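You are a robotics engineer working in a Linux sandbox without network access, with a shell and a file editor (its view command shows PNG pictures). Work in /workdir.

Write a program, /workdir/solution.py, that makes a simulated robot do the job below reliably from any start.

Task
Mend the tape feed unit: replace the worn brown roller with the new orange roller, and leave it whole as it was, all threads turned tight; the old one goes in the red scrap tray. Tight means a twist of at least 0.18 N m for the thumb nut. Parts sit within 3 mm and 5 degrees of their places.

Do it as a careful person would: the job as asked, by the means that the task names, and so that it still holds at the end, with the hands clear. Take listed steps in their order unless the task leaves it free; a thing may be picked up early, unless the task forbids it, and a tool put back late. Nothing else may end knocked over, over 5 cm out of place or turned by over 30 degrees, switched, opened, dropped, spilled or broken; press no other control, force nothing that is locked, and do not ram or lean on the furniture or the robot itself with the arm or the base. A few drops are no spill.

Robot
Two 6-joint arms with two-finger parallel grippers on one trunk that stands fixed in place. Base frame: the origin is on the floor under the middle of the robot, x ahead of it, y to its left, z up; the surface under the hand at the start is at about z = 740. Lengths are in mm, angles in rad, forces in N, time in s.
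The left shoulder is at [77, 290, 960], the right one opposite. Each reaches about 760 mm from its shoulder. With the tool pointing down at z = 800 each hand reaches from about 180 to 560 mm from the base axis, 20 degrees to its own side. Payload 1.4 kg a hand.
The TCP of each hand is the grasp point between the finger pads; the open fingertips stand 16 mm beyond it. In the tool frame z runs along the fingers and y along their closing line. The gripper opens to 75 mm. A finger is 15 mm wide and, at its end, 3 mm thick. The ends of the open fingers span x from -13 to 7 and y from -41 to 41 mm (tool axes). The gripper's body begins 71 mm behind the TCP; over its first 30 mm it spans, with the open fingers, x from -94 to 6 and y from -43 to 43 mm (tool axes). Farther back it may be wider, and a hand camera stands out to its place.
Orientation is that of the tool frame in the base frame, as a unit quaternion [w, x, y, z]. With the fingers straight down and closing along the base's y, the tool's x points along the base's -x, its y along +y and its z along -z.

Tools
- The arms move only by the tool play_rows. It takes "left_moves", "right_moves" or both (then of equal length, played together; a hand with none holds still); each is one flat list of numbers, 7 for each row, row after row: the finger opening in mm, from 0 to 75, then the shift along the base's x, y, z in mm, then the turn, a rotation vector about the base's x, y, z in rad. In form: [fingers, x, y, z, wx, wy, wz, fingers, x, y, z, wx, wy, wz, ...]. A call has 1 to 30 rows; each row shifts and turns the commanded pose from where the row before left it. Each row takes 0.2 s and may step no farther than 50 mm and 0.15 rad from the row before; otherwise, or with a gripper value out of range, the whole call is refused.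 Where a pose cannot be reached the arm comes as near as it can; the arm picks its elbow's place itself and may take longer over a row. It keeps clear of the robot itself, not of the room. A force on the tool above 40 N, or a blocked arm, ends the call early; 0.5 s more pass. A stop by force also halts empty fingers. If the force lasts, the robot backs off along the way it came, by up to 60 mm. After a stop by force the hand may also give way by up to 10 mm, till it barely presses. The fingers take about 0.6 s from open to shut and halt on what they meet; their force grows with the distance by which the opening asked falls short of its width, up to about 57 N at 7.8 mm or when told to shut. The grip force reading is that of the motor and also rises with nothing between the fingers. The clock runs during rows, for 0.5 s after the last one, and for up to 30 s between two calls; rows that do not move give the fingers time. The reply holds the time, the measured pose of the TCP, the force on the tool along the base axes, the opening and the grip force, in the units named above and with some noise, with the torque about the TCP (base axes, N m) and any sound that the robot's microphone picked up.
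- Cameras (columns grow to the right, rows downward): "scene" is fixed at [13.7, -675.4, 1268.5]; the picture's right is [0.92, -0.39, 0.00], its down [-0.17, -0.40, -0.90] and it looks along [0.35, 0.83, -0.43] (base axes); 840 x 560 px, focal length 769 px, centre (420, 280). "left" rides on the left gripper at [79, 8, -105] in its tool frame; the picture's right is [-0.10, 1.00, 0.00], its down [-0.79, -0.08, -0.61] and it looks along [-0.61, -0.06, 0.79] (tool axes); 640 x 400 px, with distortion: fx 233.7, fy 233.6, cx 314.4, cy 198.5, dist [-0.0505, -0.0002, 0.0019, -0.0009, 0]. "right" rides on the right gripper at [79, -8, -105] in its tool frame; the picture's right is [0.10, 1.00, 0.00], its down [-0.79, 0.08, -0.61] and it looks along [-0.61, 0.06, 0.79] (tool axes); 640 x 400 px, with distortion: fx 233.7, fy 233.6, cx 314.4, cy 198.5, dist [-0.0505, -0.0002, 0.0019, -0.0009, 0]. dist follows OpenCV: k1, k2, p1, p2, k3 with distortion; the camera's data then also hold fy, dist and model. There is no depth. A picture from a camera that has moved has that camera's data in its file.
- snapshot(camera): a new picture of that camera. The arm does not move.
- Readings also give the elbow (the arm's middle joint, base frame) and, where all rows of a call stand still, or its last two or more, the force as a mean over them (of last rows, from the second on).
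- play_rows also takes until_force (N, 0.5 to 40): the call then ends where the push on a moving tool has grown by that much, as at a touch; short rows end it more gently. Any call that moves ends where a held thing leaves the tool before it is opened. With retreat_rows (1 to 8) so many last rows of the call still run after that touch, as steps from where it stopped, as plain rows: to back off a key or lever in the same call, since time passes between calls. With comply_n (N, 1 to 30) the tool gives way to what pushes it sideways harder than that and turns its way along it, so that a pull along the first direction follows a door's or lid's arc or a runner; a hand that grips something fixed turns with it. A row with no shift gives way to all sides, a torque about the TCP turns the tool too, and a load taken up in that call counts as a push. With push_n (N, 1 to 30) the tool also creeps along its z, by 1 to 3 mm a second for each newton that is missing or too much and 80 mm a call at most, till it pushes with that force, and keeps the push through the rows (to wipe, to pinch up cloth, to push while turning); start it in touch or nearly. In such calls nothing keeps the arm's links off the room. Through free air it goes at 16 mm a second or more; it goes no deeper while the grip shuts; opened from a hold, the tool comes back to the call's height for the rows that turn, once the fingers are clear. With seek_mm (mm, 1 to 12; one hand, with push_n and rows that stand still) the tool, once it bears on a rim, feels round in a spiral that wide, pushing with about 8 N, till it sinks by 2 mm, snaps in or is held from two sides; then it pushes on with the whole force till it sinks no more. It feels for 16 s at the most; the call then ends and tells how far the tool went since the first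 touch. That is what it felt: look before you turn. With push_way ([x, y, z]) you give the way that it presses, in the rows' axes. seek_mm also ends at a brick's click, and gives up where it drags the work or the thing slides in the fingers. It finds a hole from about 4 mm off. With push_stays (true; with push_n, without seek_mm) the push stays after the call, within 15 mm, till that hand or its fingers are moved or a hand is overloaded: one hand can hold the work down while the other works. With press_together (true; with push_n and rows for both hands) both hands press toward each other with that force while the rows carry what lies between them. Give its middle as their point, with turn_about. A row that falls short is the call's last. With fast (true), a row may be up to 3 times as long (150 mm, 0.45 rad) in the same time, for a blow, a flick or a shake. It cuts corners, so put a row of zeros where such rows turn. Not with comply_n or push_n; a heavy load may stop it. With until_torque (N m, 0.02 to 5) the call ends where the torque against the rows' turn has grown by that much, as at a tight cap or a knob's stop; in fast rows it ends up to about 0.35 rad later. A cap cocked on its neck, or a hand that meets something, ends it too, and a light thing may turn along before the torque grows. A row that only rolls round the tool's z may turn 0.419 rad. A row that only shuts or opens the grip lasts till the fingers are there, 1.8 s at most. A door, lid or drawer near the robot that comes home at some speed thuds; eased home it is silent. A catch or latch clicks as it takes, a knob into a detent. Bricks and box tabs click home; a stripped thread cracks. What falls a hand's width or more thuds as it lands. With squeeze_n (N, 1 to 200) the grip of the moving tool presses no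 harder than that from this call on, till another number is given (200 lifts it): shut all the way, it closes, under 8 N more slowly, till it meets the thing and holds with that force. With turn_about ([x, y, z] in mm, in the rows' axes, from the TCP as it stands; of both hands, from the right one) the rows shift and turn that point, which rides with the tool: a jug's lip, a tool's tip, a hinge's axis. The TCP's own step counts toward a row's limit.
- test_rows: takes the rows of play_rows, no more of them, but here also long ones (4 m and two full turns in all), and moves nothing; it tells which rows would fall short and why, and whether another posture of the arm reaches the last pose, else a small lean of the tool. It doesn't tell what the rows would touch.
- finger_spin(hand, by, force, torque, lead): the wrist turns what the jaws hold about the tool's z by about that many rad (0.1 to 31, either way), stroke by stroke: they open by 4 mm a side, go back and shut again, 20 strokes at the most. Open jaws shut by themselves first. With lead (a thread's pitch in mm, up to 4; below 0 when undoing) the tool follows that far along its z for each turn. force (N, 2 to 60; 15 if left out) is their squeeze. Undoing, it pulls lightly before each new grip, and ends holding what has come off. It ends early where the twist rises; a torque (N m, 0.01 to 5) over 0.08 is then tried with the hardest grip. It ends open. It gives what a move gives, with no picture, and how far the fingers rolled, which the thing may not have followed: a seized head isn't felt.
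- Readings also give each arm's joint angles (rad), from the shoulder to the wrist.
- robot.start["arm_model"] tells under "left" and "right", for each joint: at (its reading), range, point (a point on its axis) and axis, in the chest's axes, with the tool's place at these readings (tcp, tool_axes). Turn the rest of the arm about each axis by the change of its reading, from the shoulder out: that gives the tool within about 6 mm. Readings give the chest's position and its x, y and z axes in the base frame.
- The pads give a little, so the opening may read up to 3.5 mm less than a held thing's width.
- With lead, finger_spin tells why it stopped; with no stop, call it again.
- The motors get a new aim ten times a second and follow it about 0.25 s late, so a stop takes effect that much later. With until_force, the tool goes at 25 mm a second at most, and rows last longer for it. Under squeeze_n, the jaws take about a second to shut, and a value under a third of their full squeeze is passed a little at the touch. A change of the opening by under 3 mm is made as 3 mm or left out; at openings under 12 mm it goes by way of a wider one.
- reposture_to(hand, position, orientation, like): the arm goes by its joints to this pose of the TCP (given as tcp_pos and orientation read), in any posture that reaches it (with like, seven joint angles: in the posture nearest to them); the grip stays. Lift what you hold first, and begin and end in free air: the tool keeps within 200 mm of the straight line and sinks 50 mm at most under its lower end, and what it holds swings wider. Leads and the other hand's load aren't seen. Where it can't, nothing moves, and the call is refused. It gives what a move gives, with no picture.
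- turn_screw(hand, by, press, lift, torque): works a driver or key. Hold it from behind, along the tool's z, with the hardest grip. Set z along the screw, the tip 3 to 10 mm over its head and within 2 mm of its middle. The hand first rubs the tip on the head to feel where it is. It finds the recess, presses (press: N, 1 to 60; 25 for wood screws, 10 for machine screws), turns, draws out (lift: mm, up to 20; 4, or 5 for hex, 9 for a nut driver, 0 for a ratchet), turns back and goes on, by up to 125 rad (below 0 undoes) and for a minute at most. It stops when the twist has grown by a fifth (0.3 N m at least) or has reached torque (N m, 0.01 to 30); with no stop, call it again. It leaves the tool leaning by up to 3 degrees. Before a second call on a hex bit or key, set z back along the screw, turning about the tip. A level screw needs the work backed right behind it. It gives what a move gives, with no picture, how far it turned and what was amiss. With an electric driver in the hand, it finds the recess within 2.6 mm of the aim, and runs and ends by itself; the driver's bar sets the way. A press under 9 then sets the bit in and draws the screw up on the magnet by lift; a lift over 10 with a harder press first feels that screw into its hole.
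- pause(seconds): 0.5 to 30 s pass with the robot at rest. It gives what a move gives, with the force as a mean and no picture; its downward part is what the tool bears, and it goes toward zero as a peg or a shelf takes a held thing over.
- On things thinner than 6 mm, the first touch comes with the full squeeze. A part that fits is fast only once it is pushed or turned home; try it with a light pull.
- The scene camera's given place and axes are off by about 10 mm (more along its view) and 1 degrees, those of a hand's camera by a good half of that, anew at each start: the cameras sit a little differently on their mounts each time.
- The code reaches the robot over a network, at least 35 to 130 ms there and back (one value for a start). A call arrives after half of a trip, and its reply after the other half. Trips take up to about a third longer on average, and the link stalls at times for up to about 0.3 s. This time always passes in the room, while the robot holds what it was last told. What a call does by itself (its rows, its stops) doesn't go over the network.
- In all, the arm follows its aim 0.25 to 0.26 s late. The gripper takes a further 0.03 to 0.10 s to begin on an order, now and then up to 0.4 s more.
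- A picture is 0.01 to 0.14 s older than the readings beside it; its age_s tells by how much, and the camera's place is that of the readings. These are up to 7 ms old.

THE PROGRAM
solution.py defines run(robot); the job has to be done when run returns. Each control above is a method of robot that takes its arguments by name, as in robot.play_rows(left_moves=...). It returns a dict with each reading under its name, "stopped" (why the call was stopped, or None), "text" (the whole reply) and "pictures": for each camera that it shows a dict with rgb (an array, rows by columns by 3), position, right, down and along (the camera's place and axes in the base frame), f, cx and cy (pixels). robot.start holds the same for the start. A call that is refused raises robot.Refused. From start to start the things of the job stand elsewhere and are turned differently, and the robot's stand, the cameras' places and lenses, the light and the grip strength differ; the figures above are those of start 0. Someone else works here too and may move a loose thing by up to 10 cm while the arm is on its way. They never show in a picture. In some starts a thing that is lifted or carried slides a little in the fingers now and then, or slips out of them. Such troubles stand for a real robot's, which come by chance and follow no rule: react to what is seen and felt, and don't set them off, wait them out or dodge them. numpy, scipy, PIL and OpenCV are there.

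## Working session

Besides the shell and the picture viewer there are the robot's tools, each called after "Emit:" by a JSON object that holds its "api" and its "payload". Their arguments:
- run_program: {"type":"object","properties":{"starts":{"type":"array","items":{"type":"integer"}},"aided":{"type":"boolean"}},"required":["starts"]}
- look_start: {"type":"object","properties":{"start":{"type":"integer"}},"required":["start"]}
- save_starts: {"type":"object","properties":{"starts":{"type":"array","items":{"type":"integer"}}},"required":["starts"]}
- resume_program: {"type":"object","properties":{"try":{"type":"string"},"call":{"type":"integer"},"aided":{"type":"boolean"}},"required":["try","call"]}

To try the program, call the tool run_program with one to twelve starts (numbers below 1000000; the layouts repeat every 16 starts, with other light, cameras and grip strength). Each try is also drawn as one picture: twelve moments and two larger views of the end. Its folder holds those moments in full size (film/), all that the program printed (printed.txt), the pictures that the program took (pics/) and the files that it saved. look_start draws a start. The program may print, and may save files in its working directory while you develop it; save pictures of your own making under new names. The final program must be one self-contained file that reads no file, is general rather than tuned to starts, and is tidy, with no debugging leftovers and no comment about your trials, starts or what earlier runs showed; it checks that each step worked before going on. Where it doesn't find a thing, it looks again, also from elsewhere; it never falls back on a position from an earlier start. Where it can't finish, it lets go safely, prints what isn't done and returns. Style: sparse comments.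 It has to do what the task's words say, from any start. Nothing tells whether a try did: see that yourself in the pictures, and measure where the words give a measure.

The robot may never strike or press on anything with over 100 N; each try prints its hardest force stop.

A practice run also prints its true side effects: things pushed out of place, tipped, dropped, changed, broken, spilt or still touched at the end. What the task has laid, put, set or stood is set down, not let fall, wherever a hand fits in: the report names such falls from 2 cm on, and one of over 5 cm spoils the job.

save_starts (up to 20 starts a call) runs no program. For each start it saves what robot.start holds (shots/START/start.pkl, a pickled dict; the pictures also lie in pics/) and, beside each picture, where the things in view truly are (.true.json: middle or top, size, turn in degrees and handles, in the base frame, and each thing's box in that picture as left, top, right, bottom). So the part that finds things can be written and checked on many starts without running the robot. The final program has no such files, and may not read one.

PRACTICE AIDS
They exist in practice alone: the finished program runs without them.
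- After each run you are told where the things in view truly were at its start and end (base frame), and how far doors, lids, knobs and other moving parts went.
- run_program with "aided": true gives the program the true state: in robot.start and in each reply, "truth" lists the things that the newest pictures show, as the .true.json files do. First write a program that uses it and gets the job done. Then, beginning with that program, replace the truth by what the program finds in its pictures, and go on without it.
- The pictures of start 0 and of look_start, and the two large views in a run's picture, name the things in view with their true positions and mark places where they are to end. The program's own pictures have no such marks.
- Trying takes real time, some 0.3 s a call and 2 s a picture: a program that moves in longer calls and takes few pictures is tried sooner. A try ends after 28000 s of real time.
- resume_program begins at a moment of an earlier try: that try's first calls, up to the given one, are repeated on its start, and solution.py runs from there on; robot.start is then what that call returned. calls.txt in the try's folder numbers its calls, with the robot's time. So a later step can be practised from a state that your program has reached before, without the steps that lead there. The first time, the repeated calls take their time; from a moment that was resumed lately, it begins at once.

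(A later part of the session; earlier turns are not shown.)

```bash
cd /workdir && sed -n 1,420p solution.py
```

```text
"""Mends the tape feed unit: nuts off, bridge off, rollers swapped, bridge on, nuts tight.

Lengths are in mm, angles in rad. Poses are 4 x 4 matrices. Things are found by fitting their outlines
to the hand cameras' pictures; the unit also serves as the landmark that corrects the arms' readings.
"""
from itertools import permutations, product

import cv2
import numpy as np
from scipy.ndimage import distance_transform_edt, gaussian_filter1d
from scipy.spatial.transform import Rotation

UP = np.array([0.0, 0.0, 1.0])
TABLE = 740.0
PLATE = TABLE + 40
TRAVEL, CLOSE = PLATE + 85, 28.0
STUD, STUD_TOP, AXLE, AXLE_TOP = 62.0, 47.0, 16.5, 37.0
BRIDGE_SEAT, NUT_SEAT, THREAD_START, PITCH = 30.0, 38.0, 44.0, 1.0

LEAN = np.radians(-15)
PAD, TIP = np.array([-1.0, 0.0, 11.0]), 17.0
WRIST = np.array([-44.0, 0.0, -130.0])
FINGER = np.array([(6.1, 21.95, -45.8), (6.1, 14.2, -27.4), (5.9, 7.45, -10.5), (5.75, 2.65, 16.8),
                   (5.05, 0.15, 16.9), (-5.25, 0.05, 16.5), (-18.0, 0.05, 2.2), (-49.7, 2.15, -33.1)])
FINGER_GREY = (0.99, 1.0, 0.95)
ARROW = [(-22.05, -2.35), (-22.05, 2.35), (-34.9, 2.35), (-34.9, 5.9), (-46.1, 0), (-34.9, -5.9), (-34.9, -2.35)]
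BLOOM = {'white': 0.55, 'pale': 0.3}
CELL = 2.5
BODY = [(np.eye(4), (-300, -600, 0), (162, 600, 865)),
        *((np.eye(4), (20, y - 55, 0), (135, y + 55, 1070)) for y in (-290, 290))]


class Setback(Exception):
    """A step did not work, but may when tried again."""


class Impasse(Exception):
    """The job cannot be finished."""


# Geometry

def turn(w):
    return Rotation.from_rotvec(w).as_matrix()


def rotvec(R):
    return Rotation.from_matrix(R).as_rotvec()


def pose(p=(0, 0, 0), R=np.eye(3)):
    T = np.eye(4)
    T[:3, :3], T[:3, 3] = R, p
    return T


def upright(p, yaw=0.0):
    return pose(p, turn(yaw * UP))


def inv(T):
    return pose(-T[:3, :3].T @ T[:3, 3], T[:3, :3].T)


def apply(T, X):
    return np.asarray(X) @ T[:3, :3].T + T[:3, 3]


def raised(T, dz):
    return pose(dz * UP) @ T


def yaw_of(T):
    return np.arctan2(-T[0, 1], T[1, 1])


def level(T):
    return upright(T[:3, 3], yaw_of(T))


def wrap(angle):
    return (angle + np.pi) % (2 * np.pi) - np.pi


def apart(A, B):
    return np.linalg.norm(A[:2, 3] - B[:2, 3])


def angle(A, B):
    return np.linalg.norm(rotvec(A[:3, :3] @ B[:3, :3].T))


def grid(*axes):
    return np.stack(np.meshgrid(*axes, indexing='ij'), -1).reshape(-1, len(axes))


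def hand_pose(point, yaw, lean=LEAN):
    """The tool pointing down with its pads at the point."""
    R = turn(yaw * UP) @ np.diag([-1.0, 1, -1]) @ turn([0, lean, 0])
    return pose(point - R @ PAD, R)


def aloft(T):
    """The tool's pose, raised so that it clears the unit."""
    return raised(T, max(TRAVEL - apply(T, PAD)[2], 0))


def outward(T):
    """The tool's pose, moved ahead so that the hand can turn clear of the robot's body."""
    return pose((max(310 - apply(T, PAD)[0], 0), 0, 0)) @ T


def tool_pose(part, grasp, T, yaw):
    """Where the tool is when it holds the part at T, turned as near to the yaw as the part's symmetry allows."""
    spin, middle = wrap(yaw - yaw_of(T @ inv(grasp))), apply(T, part.middle)
    return upright(middle, spin if part.round else np.pi * round(spin / np.pi)) @ pose(-middle) @ T @ inv(grasp)


def box_gap(X, box):
    T, low, high = box
    Y = apply(inv(T), X)
    d = np.maximum(low - Y, Y - high)
    return np.linalg.norm(np.maximum(d, 0), axis=-1) + np.minimum(d.max(-1), 0)


def behind(eye, X, low, high):
    d = X - eye + 1e-9
    a, b = (low - eye) / d, (high - eye) / d
    return np.maximum(np.minimum(a, b).max(1), 0) < np.minimum(np.maximum(a, b).min(1), 0.999)


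def between(box, eye, X):
    T, low, high = box
    return behind(apply(inv(T), eye), apply(inv(T), X), low, high)


CELLS = np.stack(np.meshgrid(np.arange(110, 680, CELL), np.arange(-620, 620, CELL), indexing='ij'), -1)


def cell_value(field, X):
    i = np.round((X[..., :2] - CELLS[0, 0]) / CELL).astype(int)
    i = np.clip(i, 0, np.array(field.shape) - 1)
    return field[i[..., 0], i[..., 1]]


# Outlines: for an eye in the thing's frame, a list of (colour layer, points, directions)

def line(a, b, n, margin=None):
    a, b = np.array(a, float), np.array(b, float)
    margin = 0.5 / n if margin is None else margin
    return a + np.linspace(margin, 1 - margin, n)[:, None] * (b - a), np.tile((b - a) / np.linalg.norm(b - a), (n, 1))


def join(pieces):
    return np.vstack([p[0] for p in pieces]), np.vstack([p[1] for p in pieces])


def circle(r, z, at=(0, 0), n=24, sense=1):
    a = np.arange(n) * 2 * np.pi / n
    u = np.c_[np.cos(a), np.sin(a)]
    return np.c_[at + r * u, np.full(n, z)], sense * np.c_[-u[:, 1], u[:, 0], 0 * a]


def drum(eye, r, z0, z1, n=60):
    X, D = circle(r, 0, n=n)
    facing = ((eye - X) * X)[:, :2].sum(1) > 0
    pieces = [(X[facing != seen] + z * UP, D[facing != seen] * (sense if seen else -sense))
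              for z, seen, sense in ((z1, eye[2] > z1, 1), (z0, eye[2] < z0, -1))]
    count = int(np.ceil(n * (z1 - z0) / (2 * np.pi * r) * np.linalg.norm(eye[:2]) / np.linalg.norm(eye)))
    for i in np.flatnonzero(facing != np.roll(facing, 1)):
        top, bottom = X[i] + z1 * UP, X[i] + z0 * UP
        pieces.append(line(top, bottom, count) if facing[i] else line(bottom, top, count))
    return join(pieces)


def clear_of(eye, piece, r, z0, z1):
    """The points that show neither before nor behind the drum."""
    X, D = piece
    ray = (X - eye) / np.linalg.norm(X - eye, axis=1)[:, None]
    P = X[:, None] + np.arange(-25, 25.1, 0.5)[:, None] * ray[:, None]
    keep = ~((np.hypot(P[..., 0], P[..., 1]) < r) & (P[..., 2] > z0) & (P[..., 2] < z1)).any(1)
    return X[keep], D[keep]


def face(eye, r, height, n, sense=1):
    """A circle on that end of a round part which shows, if one shows well enough."""
    rise = (eye[2] - height / 2) / np.linalg.norm(eye)
    X, D = circle(r, height * (rise > 0), n=n, sense=sense * np.sign(rise))
    return (X, D) if abs(rise) > 0.45 else (X[:0], D[:0])


def block(eye, a, b, z0, z1, n=30, margin=0.05):
    c = [(a, -b), (a, b), (-a, b), (-a, -b)]
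    z = np.where([eye[0] > a, eye[1] > b, eye[0] < -a, eye[1] < -b], z0, z1)
    return join([line((*c[i], z[i]), (*c[(i + 1) % 4], z[i]), n, margin) for i in range(4)])


def fingers_outline(opening):
    counts = [8, 8, 8, 2, 4, 10, 10]
    X, D = join([line(FINGER[i], FINGER[i + 1], n, 0.3 if n == 2 else None) for i, n in enumerate(counts)])
    X[:, 1] += opening / 2
    return lambda eye: [('dark', np.vstack([X, X * [1, -1, 1]]), np.vstack([D, D * [-1, 1, -1]]))]


# Things

class Thing:
    """Its frame lies in the middle of its underside, with y along its length."""
    tilts, profile, tints = (0,), None, None

    def __init__(self, name):
        self.name, self.round, self.middle = name, self.width == self.length, self.height / 2 * UP
        self.hull = np.vstack([circle(r, z)[0] for r, z in self.profile]) if self.round else self.corners()
        self.pose, self.seat, self.entry = None, None, None
        self.mounted = self.lost = self.missed = False

    def loose_outlines(self):
        return [self.outline]

    def box(self):
        half = np.array([self.width, self.length, 0]) / 2
        return self.pose, -half, half + self.height * UP

    def corners(self):
        return grid([-self.width / 2, self.width / 2], [-self.length / 2, self.length / 2], [0, self.height])

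    def footing(self):
        """The point under its middle that is as low as its lowest."""
        return np.r_[apply(self.pose, self.middle)[:2], apply(self.pose, self.hull)[:, 2].min()]

    def stands(self):
        return self.pose[2, 2] > 0.998

    def resting(self, R):
        """Its pose, turned by R, on a footing at the origin."""
        return pose((*-(R @ self.middle)[:2], -(self.hull @ R[2]).min()), R)

    def ways_to_rest(self):
        return [self.resting(turn(yaw * UP) @ turn([0, np.radians(tilt), 0]))
                for tilt in self.tilts for yaw in (np.arange(12) * np.pi / 6 if tilt % 180 else [0])]

    def has_tint(self, view, T):
        low, high = self.tints
        tint = view.tint(T, circle(*self.tint_ring)[0])
        return np.all((tint > low) & (tint < high))

    def stamp(self, yaw, margin):
        reach = np.ceil((np.hypot(self.width, self.length) / 2 + 15) / CELL)
        axis = np.arange(-reach, reach + 1) * CELL
        X = grid(axis, axis, [0]) @ turn(yaw * UP)
        if self.round:
            inside = np.linalg.norm(X, axis=1) < self.width / 2 + margin
        else:
            inside = (abs(X[:, 0]) < self.width / 2 + margin) & (abs(X[:, 1]) < self.length / 2 + margin)
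        return inside.reshape(len(axis), -1).astype(np.float32)


class Unit(Thing):
    """Its frame lies on top of the plate, and the red arrow points along -x."""
    width, length, height, layer = 100, 170, 0, 'white'

    def outline(self, eye):
        arrow = join([line((*ARROW[i], 0), (*ARROW[(i + 1) % 7], 0), n, 0.25 if n > 1 else 0.5)
                      for i, n in enumerate([1, 4, 1, 4, 4, 1, 4])])
        X, D = block(eye, 44, 84.65, -40, -40)
        keep = (abs(X[:, 1]) > 62) & (abs(X[:, 0]) > 14)
        feet = [(X[keep], D[keep])]
        for y in (-96.85, 96.85):
            X, D = block(eye - [0, y, 0], 12.05, 10, -40, -36.4, 6)
            X[:, 1] += y
            keep = (abs(X[:, 1]) > 87) & ~behind(eye, X, (-47, -84, -40), (47, 84, 0))
            feet.append((X[keep], D[keep]))
        X, D = join(feet)
        keep = ~behind(eye, X, (-52, -87, -7), (52, 87, 1))
        screws = [circle(1.55, 2.3, at, 6) for at in grid([-35.95, 35.95], [-72.9, 72.9])]
        pieces = dict(white=block(eye, 50.1, 84.85, -6, 0), red=arrow, dark=join(screws + [(X[keep], D[keep])]))
        fittings = [((-15, -77, 29), (15, 77, 40)), ((-17, -33, 0), (17, 33, 30))]
        for y in (-STUD, STUD):
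            fittings += [((-14, y - 14, 38), (14, y + 14, 60)), ((-8, y - 8, 0), (8, y + 8, 30))]
        outline = []
        for layer, (X, D) in pieces.items():
            shown = ~np.any([behind(eye, X, *box) for box in fittings], 0)
            outline.append((layer, X[shown], D[shown]))
        return outline


class Tray(Thing):
    width, length, height, layer = 110, 130, 35, 'red'
    tints, tint_ring = [(0.3, -0.15), (1.5, 0.17)], (42, 5)

    def outline(self, eye):
        return [('red', *block(eye, 55, 65, 35, 35, 15, 0.15))]


class Part(Thing):
    """A thing that is handled. A grasp is its pose in the tool's frame."""
    reversible, leans, offsets = True, np.radians([-45, -30, -15, 0, 15, 35]), [(0, 0)]
    aims = (0, -1.5, 1.5, 0, -3, 3)

    def __init__(self, name, tints=None):
        super().__init__(name)
        self.tints, self.opening = tints or self.tints, self.width + 15
        self.grasp = inv(hand_pose(self.grip * UP, np.pi / 2))

    def on_edge(self):
        return not self.round and self.pose[2, 2] < 0.5

    def span(self, grasp):
        return self.height if abs(grasp[1, 2]) > 0.8 else self.width

    def upright_lean(self, grasp):
        """The lean of the hand that would stand it up."""
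        axis = -grasp[:3, 2] if self.reversible and grasp[2, 2] > 0 else grasp[:3, 2]
        return None if abs(axis[1]) > 0.6 else np.arctan2(axis[0], -axis[2])

    def grip_pose(self, yaw, lean, along=0.0, across=0.0):
        """The tool's pose for a grip, at the nearest yaw that suits the way it lies."""
        if not self.round:
            side = np.copysign(1, wrap(yaw - yaw_of(self.pose)))
            return self.pose @ hand_pose(np.array([side * across, side * along, self.grip]), side * np.pi / 2, lean)
        if self.stands():
            return hand_pose(apply(self.pose, self.grip * UP), yaw, lean)
        if self.pose[2, 2] > -0.99:
            yaw += wrap(4 * (np.arctan2(self.pose[1, 2], self.pose[0, 2]) - yaw)) / 4
        return hand_pose(np.maximum(apply(self.pose, self.middle), self.footing() + 11 * UP), yaw, lean)


class Bridge(Part):
    width, length, height, layer, grip, squeeze = 26, 150, 8, 'white', 6, 40
    tints, tint_ring = [(-0.3, -0.25), (0.35, 0.32)], (10, 8)
    leans, offsets = np.radians([-25, -15, 0]), grid([0, -25, 25, -38, 38, -48, 48, -58, 58], [0, -4, 4])

    def outline(self, eye):
        X, D = circle(12.6, 8, n=36)
        X[:, 1] += 61.7 * np.sign(X[:, 1].round(6))
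        sides = [line((12.6, -STUD, 8), (12.6, STUD, 8), 25), line((-12.6, STUD, 8), (-12.6, -STUD, 8), 25)]
        return [('pale', *join([(X, D), *sides, self.holes(eye)[0][1:]]))]

    def holes(self, eye):
        holes = [circle(r, 8, (0, side * y), 12, -1) for r, y in ((3.65, STUD), (4.5, AXLE)) for side in (-1, 1)]
        return [('pale', *join(holes))]


class BridgeOnEdge(Thing):
    width, length, height, layer = 8, 140, 26, 'white'

    def outline(self, eye):
        return [('pale', *join([line((x, -15 * x, 26), (x, 15 * x, 26), 25) for x in (-4, 4)]))]


class Roller(Part):
    width, length, height, layer, grip, squeeze = 31, 31, 22, 'tawny', 11, 30
    tilts, profile, tint_ring = (0, 90), [(15.75, 0), (15.75, 22)], (12, 20)

    def outline(self, eye, layer='warm'):
        return [(layer, *join([drum(eye, 15.75, 1.5, 20.6), face(eye, 8, 22, 24, -1)]))]

    def loose_outlines(self):
        return [self.outline, lambda eye: self.outline(eye, 'tawny')]


class Nut(Part):
    width, length, height, layer, grip, squeeze = 25, 25, 16, 'brass', 12.5, 40
    tilts, profile, reversible = (0, 45, 90, 180), [(7, 0), (12.5, 5.4), (12.5, 16)], False
    tints, tint_ring = [(-0.8, 0.12), (0.6, 3)], (11, 7)
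    aims = (-1.3, -3, 0, -4.5, -2, 1.5)  # against the white bridge it looks smaller, hence farther, than it is

    def outline(self, eye):
        return [('yellow', *drum(eye, 12.45, 5.4, 15.8)), ('dark', *face(eye, 3.2, 16, 16))]

    def whole_outline(self, eye):
        """On the table the nut mirrors the green, and stands out only by its lack of blue."""
        head, collar = (12.55, 5.4, 15.8), (7, 0, 5.4)
        shape = join([clear_of(eye, drum(eye, *head), *collar), clear_of(eye, drum(eye, *collar, 36), *head)])
        return [('brass', *shape), ('dark', *face(eye, 3.1, 16, 32))]

    def loose_outlines(self):
        return [self.whole_outline]


# Vision

class Fit:
    """Seen is the share of the outline that shows, match the share of that on an edge, main that of its first layer."""

    def __init__(self, pose, match=0.0, main=0.0, seen=0.0, strain=0.0):
        self.pose, self.match, self.main, self.seen, self.merit = pose, match, main, seen, match - 0.01 * strain


class View:
    """One picture. Poses are in the camera's frame, except where place (the camera's own pose) is used."""

    def __init__(self, picture, gains=(1, 1, 1)):
        self.picture, self.place = picture, None
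        self.sighted = self.load_seen = False
        r, g, b = np.moveaxis(picture['rgb'].astype(np.float32), 2, 0)
        self.layers = dict(white=0.7 * r + 0.3 * b, pale=2 * r - 1.2 * g, dark=-(r + 2 * g + b) / 4, red=r - g,
                           warm=r - b, yellow=(r + g) / 2 - b,
                           brass=150 * (np.maximum(r, g) - b) / (np.maximum(r, g) + 15))
        self.rgb = np.minimum(picture['rgb'] * gains, 255 * min(gains)).astype(np.float32)
        r, g, b = np.moveaxis(self.rgb, 2, 0)
        self.layers['tawny'] = 60 * np.arcsinh(np.minimum(r - g, 2.5 * (g - b) - 0.6 * (r - g)) / 40)
        self.hidden = np.zeros(r.shape, np.uint8)

    def project(self, X):
        p = self.picture
        x, y = np.moveaxis(np.clip(X[..., :2] / np.maximum(X[..., 2:], 1e-3), -4, 4), -1, 0)
        k1, k2, p1, p2, k3 = p.get('dist', np.zeros(5))
        r2 = np.minimum(x * x + y * y, 4.2)
        k = 1 + r2 * (k1 + r2 * (k2 + r2 * k3))
        return np.stack([p['f'] * (x * k + 2 * p1 * x * y + p2 * (r2 + 2 * x * x)) + p['cx'],
                         p.get('fy', p['f']) * (y * k + p1 * (r2 + 2 * y * y) + 2 * p2 * x * y) + p['cy']], -1)

    def cover(self, mask, X, hull=True):
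        u = np.round(self.project(X)).astype(np.int32)
        u = cv2.convexHull(u) if hull else u
        cv2.fillPoly(mask, [u], 1)
        cv2.polylines(mask, [u], True, 1, 5)
        return mask
```

Emit:
{"api": "run_program", "payload": {"starts": [324,325,326,327,328,329,330,331,332,333,334,335], "aided": false}}

```text
start 324: the program ran to its end; ended at 597 s after 341 calls; force stops 0; side effects: none; picture: runs/063_start324/film.png
truly, at the start (base frame, mm): blue pinch roller middle [367.0, -3.0, 794.0], turned -90.0 degrees; orange roller middle [284.0, -74.0, 751.0], turned -79.0 degrees; bearing bridge middle [367.0, 13.0, 814.0], turned -90.0 degrees; thumb nut middle [367.0, 75.0, 826.0], turned -90.0 degrees; thumb nut middle [367.0, -49.0, 826.0], turned -90.0 degrees; worn brown roller middle [367.0, 30.0, 791.0], turned -90.0 degrees; red scrap tray inside top [417.0, 313.0, 744.0], turned -87.0 degrees; red scrap tray middle [417.0, 313.0, 757.0], turned -87.0 degrees; leaflet middle [659.0, 129.0, 873.0], turned -88.0 degrees
truly, at the end (base frame, mm): blue pinch roller middle [367.0, -3.0, 794.0], turned -90.0 degrees; orange roller middle [367.0, 30.0, 791.0], turned -19.0 degrees; bearing bridge middle [367.0, 13.0, 814.0], turned -90.0 degrees; thumb nut middle [367.0, 75.0, 826.0], turned -33.0 degrees; thumb nut middle [367.0, -49.0, 826.0], turned -22.0 degrees; worn brown roller middle [427.0, 315.0, 755.0], turned -90.0 degrees; red scrap tray inside top [422.0, 313.0, 744.0], turned -87.0 degrees; red scrap tray middle [422.0, 313.0, 757.0], turned -87.0 degrees
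Done: find the unit, the new roller and the tray.
Done: take the first thumb nut off.
Trying again: the thumb nut slipped out of the fingers.
Done: take the second thumb nut off.
Done: take the bridge off.
Done: tell which roller is the worn one.
Done: put the worn roller in the scrap tray.
Done: put the orange roller on.
Done: put the bridge back.
Done: screw the first thumb nut tight.
Done: screw the second thumb nut tight.

start 325: the program ran to its end; ended at 547 s after 323 calls; force stops 0; side effects: none; picture: runs/063_start325/film.png
truly, at the start (base frame, mm): blue pinch roller middle [367.0, -103.0, 794.0], turned -90.0 degrees; orange roller middle [273.0, -149.0, 751.0], turned 33.0 degrees; bearing bridge middle [367.0, -87.0, 814.0], turned -90.0 degrees; thumb nut middle [367.0, -25.0, 826.0], turned -90.0 degrees; thumb nut middle [367.0, -149.0, 826.0], turned -90.0 degrees; worn brown roller middle [367.0, -70.0, 791.0], turned -90.0 degrees; red scrap tray inside top [417.0, 213.0, 744.0], turned -87.0 degrees; red scrap tray middle [417.0, 213.0, 757.0], turned -87.0 degrees; leaflet middle [684.0, -154.0, 873.0], turned -78.0 degrees
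truly, at the end (base frame, mm): blue pinch roller middle [367.0, -103.0, 794.0], turned -90.0 degrees; orange roller middle [367.0, -70.0, 791.0], turned 32.0 degrees; bearing bridge middle [367.0, -87.0, 814.0], turned -90.0 degrees; thumb nut middle [367.0, -25.0, 826.0], turned -83.0 degrees; thumb nut middle [367.0, -149.0, 826.0], turned -31.0 degrees; worn brown roller middle [414.0, 216.0, 755.0], turned -89.0 degrees; red scrap tray inside top [417.0, 213.0, 744.0], turned -87.0 degrees; red scrap tray middle [417.0, 213.0, 757.0], turned -87.0 degrees
Done: find the unit, the new roller and the tray.
Done: take the first thumb nut off.
Done: take the second thumb nut off.
Done: take the bridge off.
Done: tell which roller is the worn one.
Done: put the worn roller in the scrap tray.
Done: put the orange roller on.
Done: put the bridge back.
Done: screw the first thumb nut tight.
Done: screw the second thumb nut tight.

start 326: the program ran to its end; ended at 561 s after 342 calls; force stops 0; side effects: none; picture: runs/063_start326/film.png
truly, at the start (base frame, mm): blue pinch roller middle [417.0, -53.0, 794.0], turned -90.0 degrees; orange roller middle [352.0, -196.0, 751.0], turned -86.0 degrees; bearing bridge middle [417.0, -37.0, 814.0], turned -90.0 degrees; thumb nut middle [417.0, 25.0, 826.0], turned -90.0 degrees; thumb nut middle [417.0, -99.0, 826.0], turned -90.0 degrees; worn brown roller middle [417.0, -20.0, 791.0], turned -90.0 degrees; red scrap tray inside top [467.0, 263.0, 744.0], turned -87.0 degrees; red scrap tray middle [467.0, 263.0, 757.0], turned -87.0 degrees
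truly, at the end (base frame, mm): blue pinch roller middle [417.0, -53.0, 794.0], turned -90.0 degrees; orange roller middle [417.0, -20.0, 791.0], turned 9.0 degrees; bearing bridge middle [417.0, -37.0, 814.0], turned -90.0 degrees; thumb nut middle [417.0, 25.0, 826.0], turned 21.0 degrees; thumb nut middle [417.0, -99.0, 826.0], turned 11.0 degrees; worn brown roller middle [470.0, 261.0, 755.0], turned -90.0 degrees; red scrap tray inside top [467.0, 263.0, 744.0], turned -87.0 degrees; red scrap tray middle [467.0, 263.0, 757.0], turned -87.0 degrees
Done: find the unit, the new roller and the tray.
Done: take the first thumb nut off.
Done: take the second thumb nut off.
Done: take the bridge off.
Done: tell which roller is the worn one.
Done: put the worn roller in the scrap tray.
Done: put the orange roller on.
Done: put the bridge back.
Done: screw the first thumb nut tight.
Done: screw the second thumb nut tight.

start 327: the program ran to its end; ended at 535 s after 342 calls; force stops 0; side effects: none; picture: runs/063_start327/film.png
truly, at the start (base frame, mm): blue pinch roller middle [417.0, -3.0, 794.0], turned -90.0 degrees; orange roller middle [370.0, -294.0, 751.0], turned 101.0 degrees; bearing bridge middle [417.0, 13.0, 814.0], turned -90.0 degrees; thumb nut middle [417.0, 75.0, 826.0], turned -90.0 degrees; thumb nut middle [417.0, -49.0, 826.0], turned -90.0 degrees; worn brown roller middle [417.0, 30.0, 791.0], turned -90.0 degrees; red scrap tray inside top [467.0, 313.0, 744.0], turned -87.0 degrees; red scrap tray middle [467.0, 313.0, 757.0], turned -87.0 degrees
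truly, at the end (base frame, mm): blue pinch roller middle [417.0, -3.0, 794.0], turned -90.0 degrees; orange roller middle [417.0, 30.0, 791.0], turned -169.0 degrees; bearing bridge middle [417.0, 13.0, 814.0], turned -90.0 degrees; thumb nut middle [417.0, 75.0, 826.0], turned 83.0 degrees; thumb nut middle [417.0, -49.0, 826.0], turned -86.0 degrees; worn brown roller middle [472.0, 314.0, 755.0], turned -91.0 degrees; red scrap tray inside top [467.0, 313.0, 744.0], turned -87.0 degrees; red scrap tray middle [467.0, 313.0, 757.0], turned -87.0 degrees
Done: find the unit, the new roller and the tray.
Done: take the first thumb nut off.
Done: take the second thumb nut off.
Done: take the bridge off.
Done: tell which roller is the worn one.
Done: put the worn roller in the scrap tray.
Done: put the orange roller on.
Done: put the bridge back.
Done: screw the first thumb nut tight.
Done: screw the second thumb nut tight.

start 328: the program ran to its end; ended at 532 s after 329 calls; force stops 0; side effects: none; picture: runs/063_start328/film.png
truly, at the start (base frame, mm): blue pinch roller middle [417.0, -103.0, 794.0], turned -90.0 degrees; orange roller middle [366.0, -224.0, 751.0], turned 106.0 degrees; bearing bridge middle [417.0, -87.0, 814.0], turned -90.0 degrees; thumb nut middle [417.0, -25.0, 826.0], turned -90.0 degrees; thumb nut middle [417.0, -149.0, 826.0], turned -90.0 degrees; worn brown roller middle [417.0, -70.0, 791.0], turned -90.0 degrees; red scrap tray inside top [467.0, 213.0, 744.0], turned -87.0 degrees; red scrap tray middle [467.0, 213.0, 757.0], turned -87.0 degrees; leaflet middle [657.0, -206.0, 873.0], turned -82.0 degrees
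truly, at the end (base frame, mm): blue pinch roller middle [417.0, -103.0, 794.0], turned -90.0 degrees; orange roller middle [417.0, -70.0, 791.0], turned -89.0 degrees; bearing bridge middle [417.0, -86.0, 814.0], turned -90.0 degrees; thumb nut middle [417.0, -25.0, 826.0], turned -35.0 degrees; thumb nut middle [417.0, -149.0, 826.0], turned -38.0 degrees; worn brown roller middle [468.0, 214.0, 755.0], turned -90.0 degrees; red scrap tray inside top [467.0, 213.0, 744.0], turned -87.0 degrees; red scrap tray middle [467.0, 213.0, 757.0], turned -87.0 degrees; leaflet middle [657.0, -206.0, 873.0], turned -82.0 degrees
Done: find the unit, the new roller and the tray.
Done: take the first thumb nut off.
Done: take the second thumb nut off.
Done: take the bridge off.
Done: tell which roller is the worn one.
Done: put the worn roller in the scrap tray.
Done: put the orange roller on.
Done: put the bridge back.
Done: screw the first thumb nut tight.
Done: screw the second thumb nut tight.

start 329: the program ran to its end; ended at 582 s after 329 calls; force stops 0; side effects: none; picture: runs/063_start329/film.png
truly, at the start (base frame, mm): blue pinch roller middle [367.0, -53.0, 794.0], turned -90.0 degrees; orange roller middle [274.0, -220.0, 751.0], turned 95.0 degrees; bearing bridge middle [367.0, -37.0, 814.0], turned -90.0 degrees; thumb nut middle [367.0, 25.0, 826.0], turned -90.0 degrees; thumb nut middle [367.0, -99.0, 826.0], turned -90.0 degrees; worn brown roller middle [367.0, -20.0, 791.0], turned -90.0 degrees; red scrap tray inside top [417.0, 263.0, 744.0], turned -87.0 degrees; red scrap tray middle [417.0, 263.0, 757.0], turned -87.0 degrees; leaflet middle [642.0, -138.0, 873.0], turned -83.0 degrees
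truly, at the end (base frame, mm): blue pinch roller middle [367.0, -53.0, 794.0], turned -90.0 degrees; orange roller middle [367.0, -20.0, 791.0], turned 110.0 degrees; bearing bridge middle [367.0, -37.0, 814.0], turned -90.0 degrees; thumb nut middle [367.0, 25.0, 826.0], turned -89.0 degrees; thumb nut middle [367.0, -99.0, 826.0], turned 3.0 degrees; worn brown roller middle [417.0, 266.0, 755.0], turned -90.0 degrees; red scrap tray inside top [417.0, 263.0, 744.0], turned -87.0 degrees; red scrap tray middle [417.0, 263.0, 757.0], turned -87.0 degrees; leaflet middle [642.0, -138.0, 873.0], turned -83.0 degrees
Done: find the unit, the new roller and the tray.
Done: take the first thumb nut off.
Done: take the second thumb nut off.
Done: take the bridge off.
Done: tell which roller is the worn one.
Done: put the worn roller in the scrap tray.
Done: put the orange roller on.
Done: put the bridge back.
Done: screw the first thumb nut tight.
Done: screw the second thumb nut tight.

start 330: the program ran to its end; ended at 547 s after 330 calls; force stops 0; side effects: none; picture: runs/063_start330/film.png
truly, at the start (base frame, mm): blue pinch roller middle [417.0, -53.0, 794.0], turned -90.0 degrees; orange roller middle [362.0, -219.0, 751.0], turned -71.0 degrees; bearing bridge middle [417.0, -37.0, 814.0], turned -90.0 degrees; thumb nut middle [417.0, 25.0, 826.0], turned -90.0 degrees; thumb nut middle [417.0, -99.0, 826.0], turned -90.0 degrees; worn brown roller middle [417.0, -20.0, 791.0], turned -90.0 degrees; red scrap tray inside top [467.0, 263.0, 744.0], turned -87.0 degrees; leaflet middle [616.0, -80.0, 873.0], turned -93.0 degrees; red scrap tray middle [467.0, 263.0, 757.0], turned -87.0 degrees
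truly, at the end (base frame, mm): blue pinch roller middle [417.0, -53.0, 794.0], turned -90.0 degrees; orange roller middle [417.0, -20.0, 791.0], turned 19.0 degrees; bearing bridge middle [417.0, -37.0, 814.0], turned -90.0 degrees; thumb nut middle [417.0, 25.0, 826.0], turned -88.0 degrees; thumb nut middle [417.0, -99.0, 826.0], turned -45.0 degrees; worn brown roller middle [469.0, 267.0, 755.0], turned -87.0 degrees; red scrap tray inside top [467.0, 263.0, 744.0], turned -87.0 degrees; red scrap tray middle [467.0, 263.0, 757.0], turned -87.0 degrees
Done: find the unit, the new roller and the tray.
Done: take the first thumb nut off.
Done: take the second thumb nut off.
Done: take the bridge off.
Done: tell which roller is the worn one.
Done: put the worn roller in the scrap tray.
Done: put the orange roller on.
Done: put the bridge back.
Done: screw the first thumb nut tight.
Done: screw the second thumb nut tight.

start 331: the program ran to its end; ended at 731 s after 453 calls; force stops 0; side effects: none; picture: runs/063_start331/film.png
truly, at the start (base frame, mm): blue pinch roller middle [367.0, -53.0, 794.0], turned -90.0 degrees; orange roller middle [290.0, -173.0, 751.0], turned 109.0 degrees; bearing bridge middle [367.0, -37.0, 814.0], turned -90.0 degrees; thumb nut middle [367.0, 25.0, 826.0], turned -90.0 degrees; thumb nut middle [367.0, -99.0, 826.0], turned -90.0 degrees; worn brown roller middle [367.0, -20.0, 791.0], turned -90.0 degrees; red scrap tray inside top [417.0, 263.0, 744.0], turned -87.0 degrees; leaflet middle [542.0, -140.0, 873.0], turned -96.0 degrees; red scrap tray middle [417.0, 263.0, 757.0], turned -87.0 degrees
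truly, at the end (base frame, mm): blue pinch roller middle [367.0, -53.0, 794.0], turned -90.0 degrees; orange roller middle [367.0, -20.0, 791.0], turned 138.0 degrees; bearing bridge middle [367.0, -37.0, 814.0], turned -90.0 degrees; thumb nut middle [367.0, 25.0, 826.0], turned -9.0 degrees; thumb nut middle [367.0, -99.0, 826.0], turned -3.0 degrees; worn brown roller middle [419.0, 264.0, 755.0], turned -90.0 degrees; red scrap tray inside top [417.0, 263.0, 744.0], turned -87.0 degrees; red scrap tray middle [417.0, 263.0, 757.0], turned -87.0 degrees; leaflet middle [542.0, -140.0, 873.0], turned -96.0 degrees
Done: find the unit, the new roller and the tray.
Done: take the first thumb nut off.
Done: take the second thumb nut off.
Done: take the bridge off.
Done: tell which roller is the worn one.
Done: put the worn roller in the scrap tray.
Done: put the orange roller on.
Done: put the bridge back.
Trying again: the thumb nut slipped out of the fingers.
Done: screw the first thumb nut tight.
Trying again: the thumb nut slipped out of the fingers.
Trying again: the thumb nut cannot be picked.
Done: screw the second thumb nut tight.

start 332: the program ran to its end; ended at 614 s after 398 calls; force stops 0; side effects: none; picture: runs/063_start332/film.png
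truly, at the start (base frame, mm): blue pinch roller middle [467.0, -153.0, 794.0], turned -90.0 degrees; orange roller middle [453.0, -289.0, 751.0], turned 117.0 degrees; bearing bridge middle [467.0, -137.0, 814.0], turned -90.0 degrees; thumb nut middle [467.0, -75.0, 826.0], turned -90.0 degrees; thumb nut middle [467.0, -199.0, 826.0], turned -90.0 degrees; worn brown roller middle [467.0, -120.0, 791.0], turned -90.0 degrees; red scrap tray inside top [517.0, 163.0, 744.0], turned -87.0 degrees; red scrap tray middle [517.0, 163.0, 757.0], turned -87.0 degrees; leaflet middle [641.0, -170.0, 873.0], turned -84.0 degrees
truly, at the end (base frame, mm): blue pinch roller middle [467.0, -153.0, 794.0], turned -90.0 degrees; orange roller middle [467.0, -120.0, 791.0], turned -94.0 degrees; bearing bridge middle [467.0, -136.0, 814.0], turned -90.0 degrees; thumb nut middle [467.0, -75.0, 826.0], turned -23.0 degrees; thumb nut middle [467.0, -199.0, 826.0], turned 1.0 degrees; worn brown roller middle [516.0, 167.0, 755.0], turned -90.0 degrees; red scrap tray inside top [517.0, 163.0, 744.0], turned -87.0 degrees; red scrap tray middle [517.0, 163.0, 757.0], turned -87.0 degrees; leaflet middle [641.0, -170.0, 873.0], turned -84.0 degrees
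Done: find the unit, the new roller and the tray.
Done: take the first thumb nut off.
Done: take the second thumb nut off.
Done: take the bridge off.
Done: tell which roller is the worn one.
Trying again: the tray is not where it seemed.
Done: put the worn roller in the scrap tray.
Done: put the orange roller on.
Done: put the bridge back.
Done: screw the first thumb nut tight.
Done: screw the second thumb nut tight.

start 333: the program ran to its end; ended at 575 s after 363 calls; force stops 0; side effects: none; picture: runs/063_start333/film.png
truly, at the start (base frame, mm): blue pinch roller middle [467.0, -103.0, 794.0], turned -90.0 degrees; orange roller middle [427.0, -425.0, 751.0], turned -115.0 degrees; bearing bridge middle [467.0, -87.0, 814.0], turned -90.0 degrees; thumb nut middle [467.0, -25.0, 826.0], turned -90.0 degrees; thumb nut middle [467.0, -149.0, 826.0], turned -90.0 degrees; worn brown roller middle [467.0, -70.0, 791.0], turned -90.0 degrees; red scrap tray inside top [517.0, 213.0, 744.0], turned -87.0 degrees; red scrap tray middle [517.0, 213.0, 757.0], turned -87.0 degrees
truly, at the end (base frame, mm): blue pinch roller middle [467.0, -103.0, 794.0], turned -90.0 degrees; orange roller middle [467.0, -70.0, 791.0], turned -25.0 degrees; bearing bridge middle [467.0, -87.0, 814.0], turned -91.0 degrees; thumb nut middle [467.0, -25.0, 826.0], turned -36.0 degrees; thumb nut middle [467.0, -149.0, 826.0], turned 139.0 degrees; worn brown roller middle [517.0, 210.0, 755.0], turned -89.0 degrees; red scrap tray inside top [517.0, 213.0, 744.0], turned -87.0 degrees; red scrap tray middle [517.0, 213.0, 757.0], turned -87.0 degrees
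Done: find the unit, the new roller and the tray.
Done: take the first thumb nut off.
Done: take the second thumb nut off.
Done: take the bridge off.
Done: tell which roller is the worn one.
Done: put the worn roller in the scrap tray.
Done: put the orange roller on.
Done: put the bridge back.
Done: screw the first thumb nut tight.
Done: screw the second thumb nut tight.

start 334: the program ran to its end; ended at 564 s after 335 calls; force stops 0; side effects: none; picture: runs/063_start334/film.png
truly, at the start (base frame, mm): blue pinch roller middle [467.0, -3.0, 794.0], turned -90.0 degrees; orange roller middle [331.0, -33.0, 751.0], turned 159.0 degrees; bearing bridge middle [467.0, 13.0, 814.0], turned -90.0 degrees; thumb nut middle [467.0, 75.0, 826.0], turned -90.0 degrees; thumb nut middle [467.0, -49.0, 826.0], turned -90.0 degrees; worn brown roller middle [467.0, 30.0, 791.0], turned -90.0 degrees; red scrap tray inside top [517.0, 313.0, 744.0], turned -87.0 degrees; red scrap tray middle [517.0, 313.0, 757.0], turned -87.0 degrees
truly, at the end (base frame, mm): blue pinch roller middle [467.0, -3.0, 794.0], turned -90.0 degrees; orange roller middle [467.0, 30.0, 791.0], turned 69.0 degrees; bearing bridge middle [467.0, 13.0, 814.0], turned -90.0 degrees; thumb nut middle [467.0, 75.0, 826.0], turned -89.0 degrees; thumb nut middle [467.0, -49.0, 826.0], turned -95.0 degrees; worn brown roller middle [519.0, 314.0, 755.0], turned -75.0 degrees; red scrap tray inside top [517.0, 313.0, 744.0], turned -87.0 degrees; red scrap tray middle [517.0, 313.0, 757.0], turned -87.0 degrees
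Done: find the unit, the new roller and the tray.
Done: take the first thumb nut off.
Done: take the second thumb nut off.
Done: take the bridge off.
Done: tell which roller is the worn one.
Done: put the worn roller in the scrap tray.
Done: put the orange roller on.
Done: put the bridge back.
Done: screw the first thumb nut tight.
Done: screw the second thumb nut tight.

start 335: the program ran to its end; ended at 608 s after 364 calls; force stops 0; side effects: none; picture: runs/063_start335/film.png
truly, at the start (base frame, mm): blue pinch roller middle [367.0, 47.0, 794.0], turned -90.0 degrees; orange roller middle [215.0, 18.0, 751.0], turned -36.0 degrees; bearing bridge middle [367.0, 63.0, 814.0], turned -90.0 degrees; thumb nut middle [367.0, 125.0, 826.0], turned -90.0 degrees; thumb nut middle [367.0, 1.0, 826.0], turned -90.0 degrees; worn brown roller middle [367.0, 80.0, 791.0], turned -90.0 degrees; red scrap tray inside top [417.0, 363.0, 744.0], turned -87.0 degrees; red scrap tray middle [417.0, 363.0, 757.0], turned -87.0 degrees; leaflet middle [656.0, 37.0, 873.0], turned -79.0 degrees
truly, at the end (base frame, mm): blue pinch roller middle [367.0, 47.0, 794.0], turned -90.0 degrees; orange roller middle [367.0, 80.0, 791.0], turned -27.0 degrees; bearing bridge middle [367.0, 63.0, 814.0], turned -90.0 degrees; thumb nut middle [367.0, 125.0, 826.0], turned 71.0 degrees; thumb nut middle [367.0, 1.0, 826.0], turned -79.0 degrees; worn brown roller middle [413.0, 372.0, 755.0], turned -74.0 degrees; red scrap tray inside top [417.0, 363.0, 744.0], turned -87.0 degrees; red scrap tray middle [417.0, 363.0, 757.0], turned -87.0 degrees
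Done: find the unit, the new roller and the tray.
Trying again: the thumb nut slipped out of the fingers.
Done: take the first thumb nut off.
Done: take the second thumb nut off.
Done: take the bridge off.
Done: tell which roller is the worn one.
Done: put the worn roller in the scrap tray.
Trying again: the orange roller does not show from close by.
Done: put the orange roller on.
Done: put the bridge back.
Done: screw the first thumb nut tight.
Done: screw the second thumb nut tight.
```

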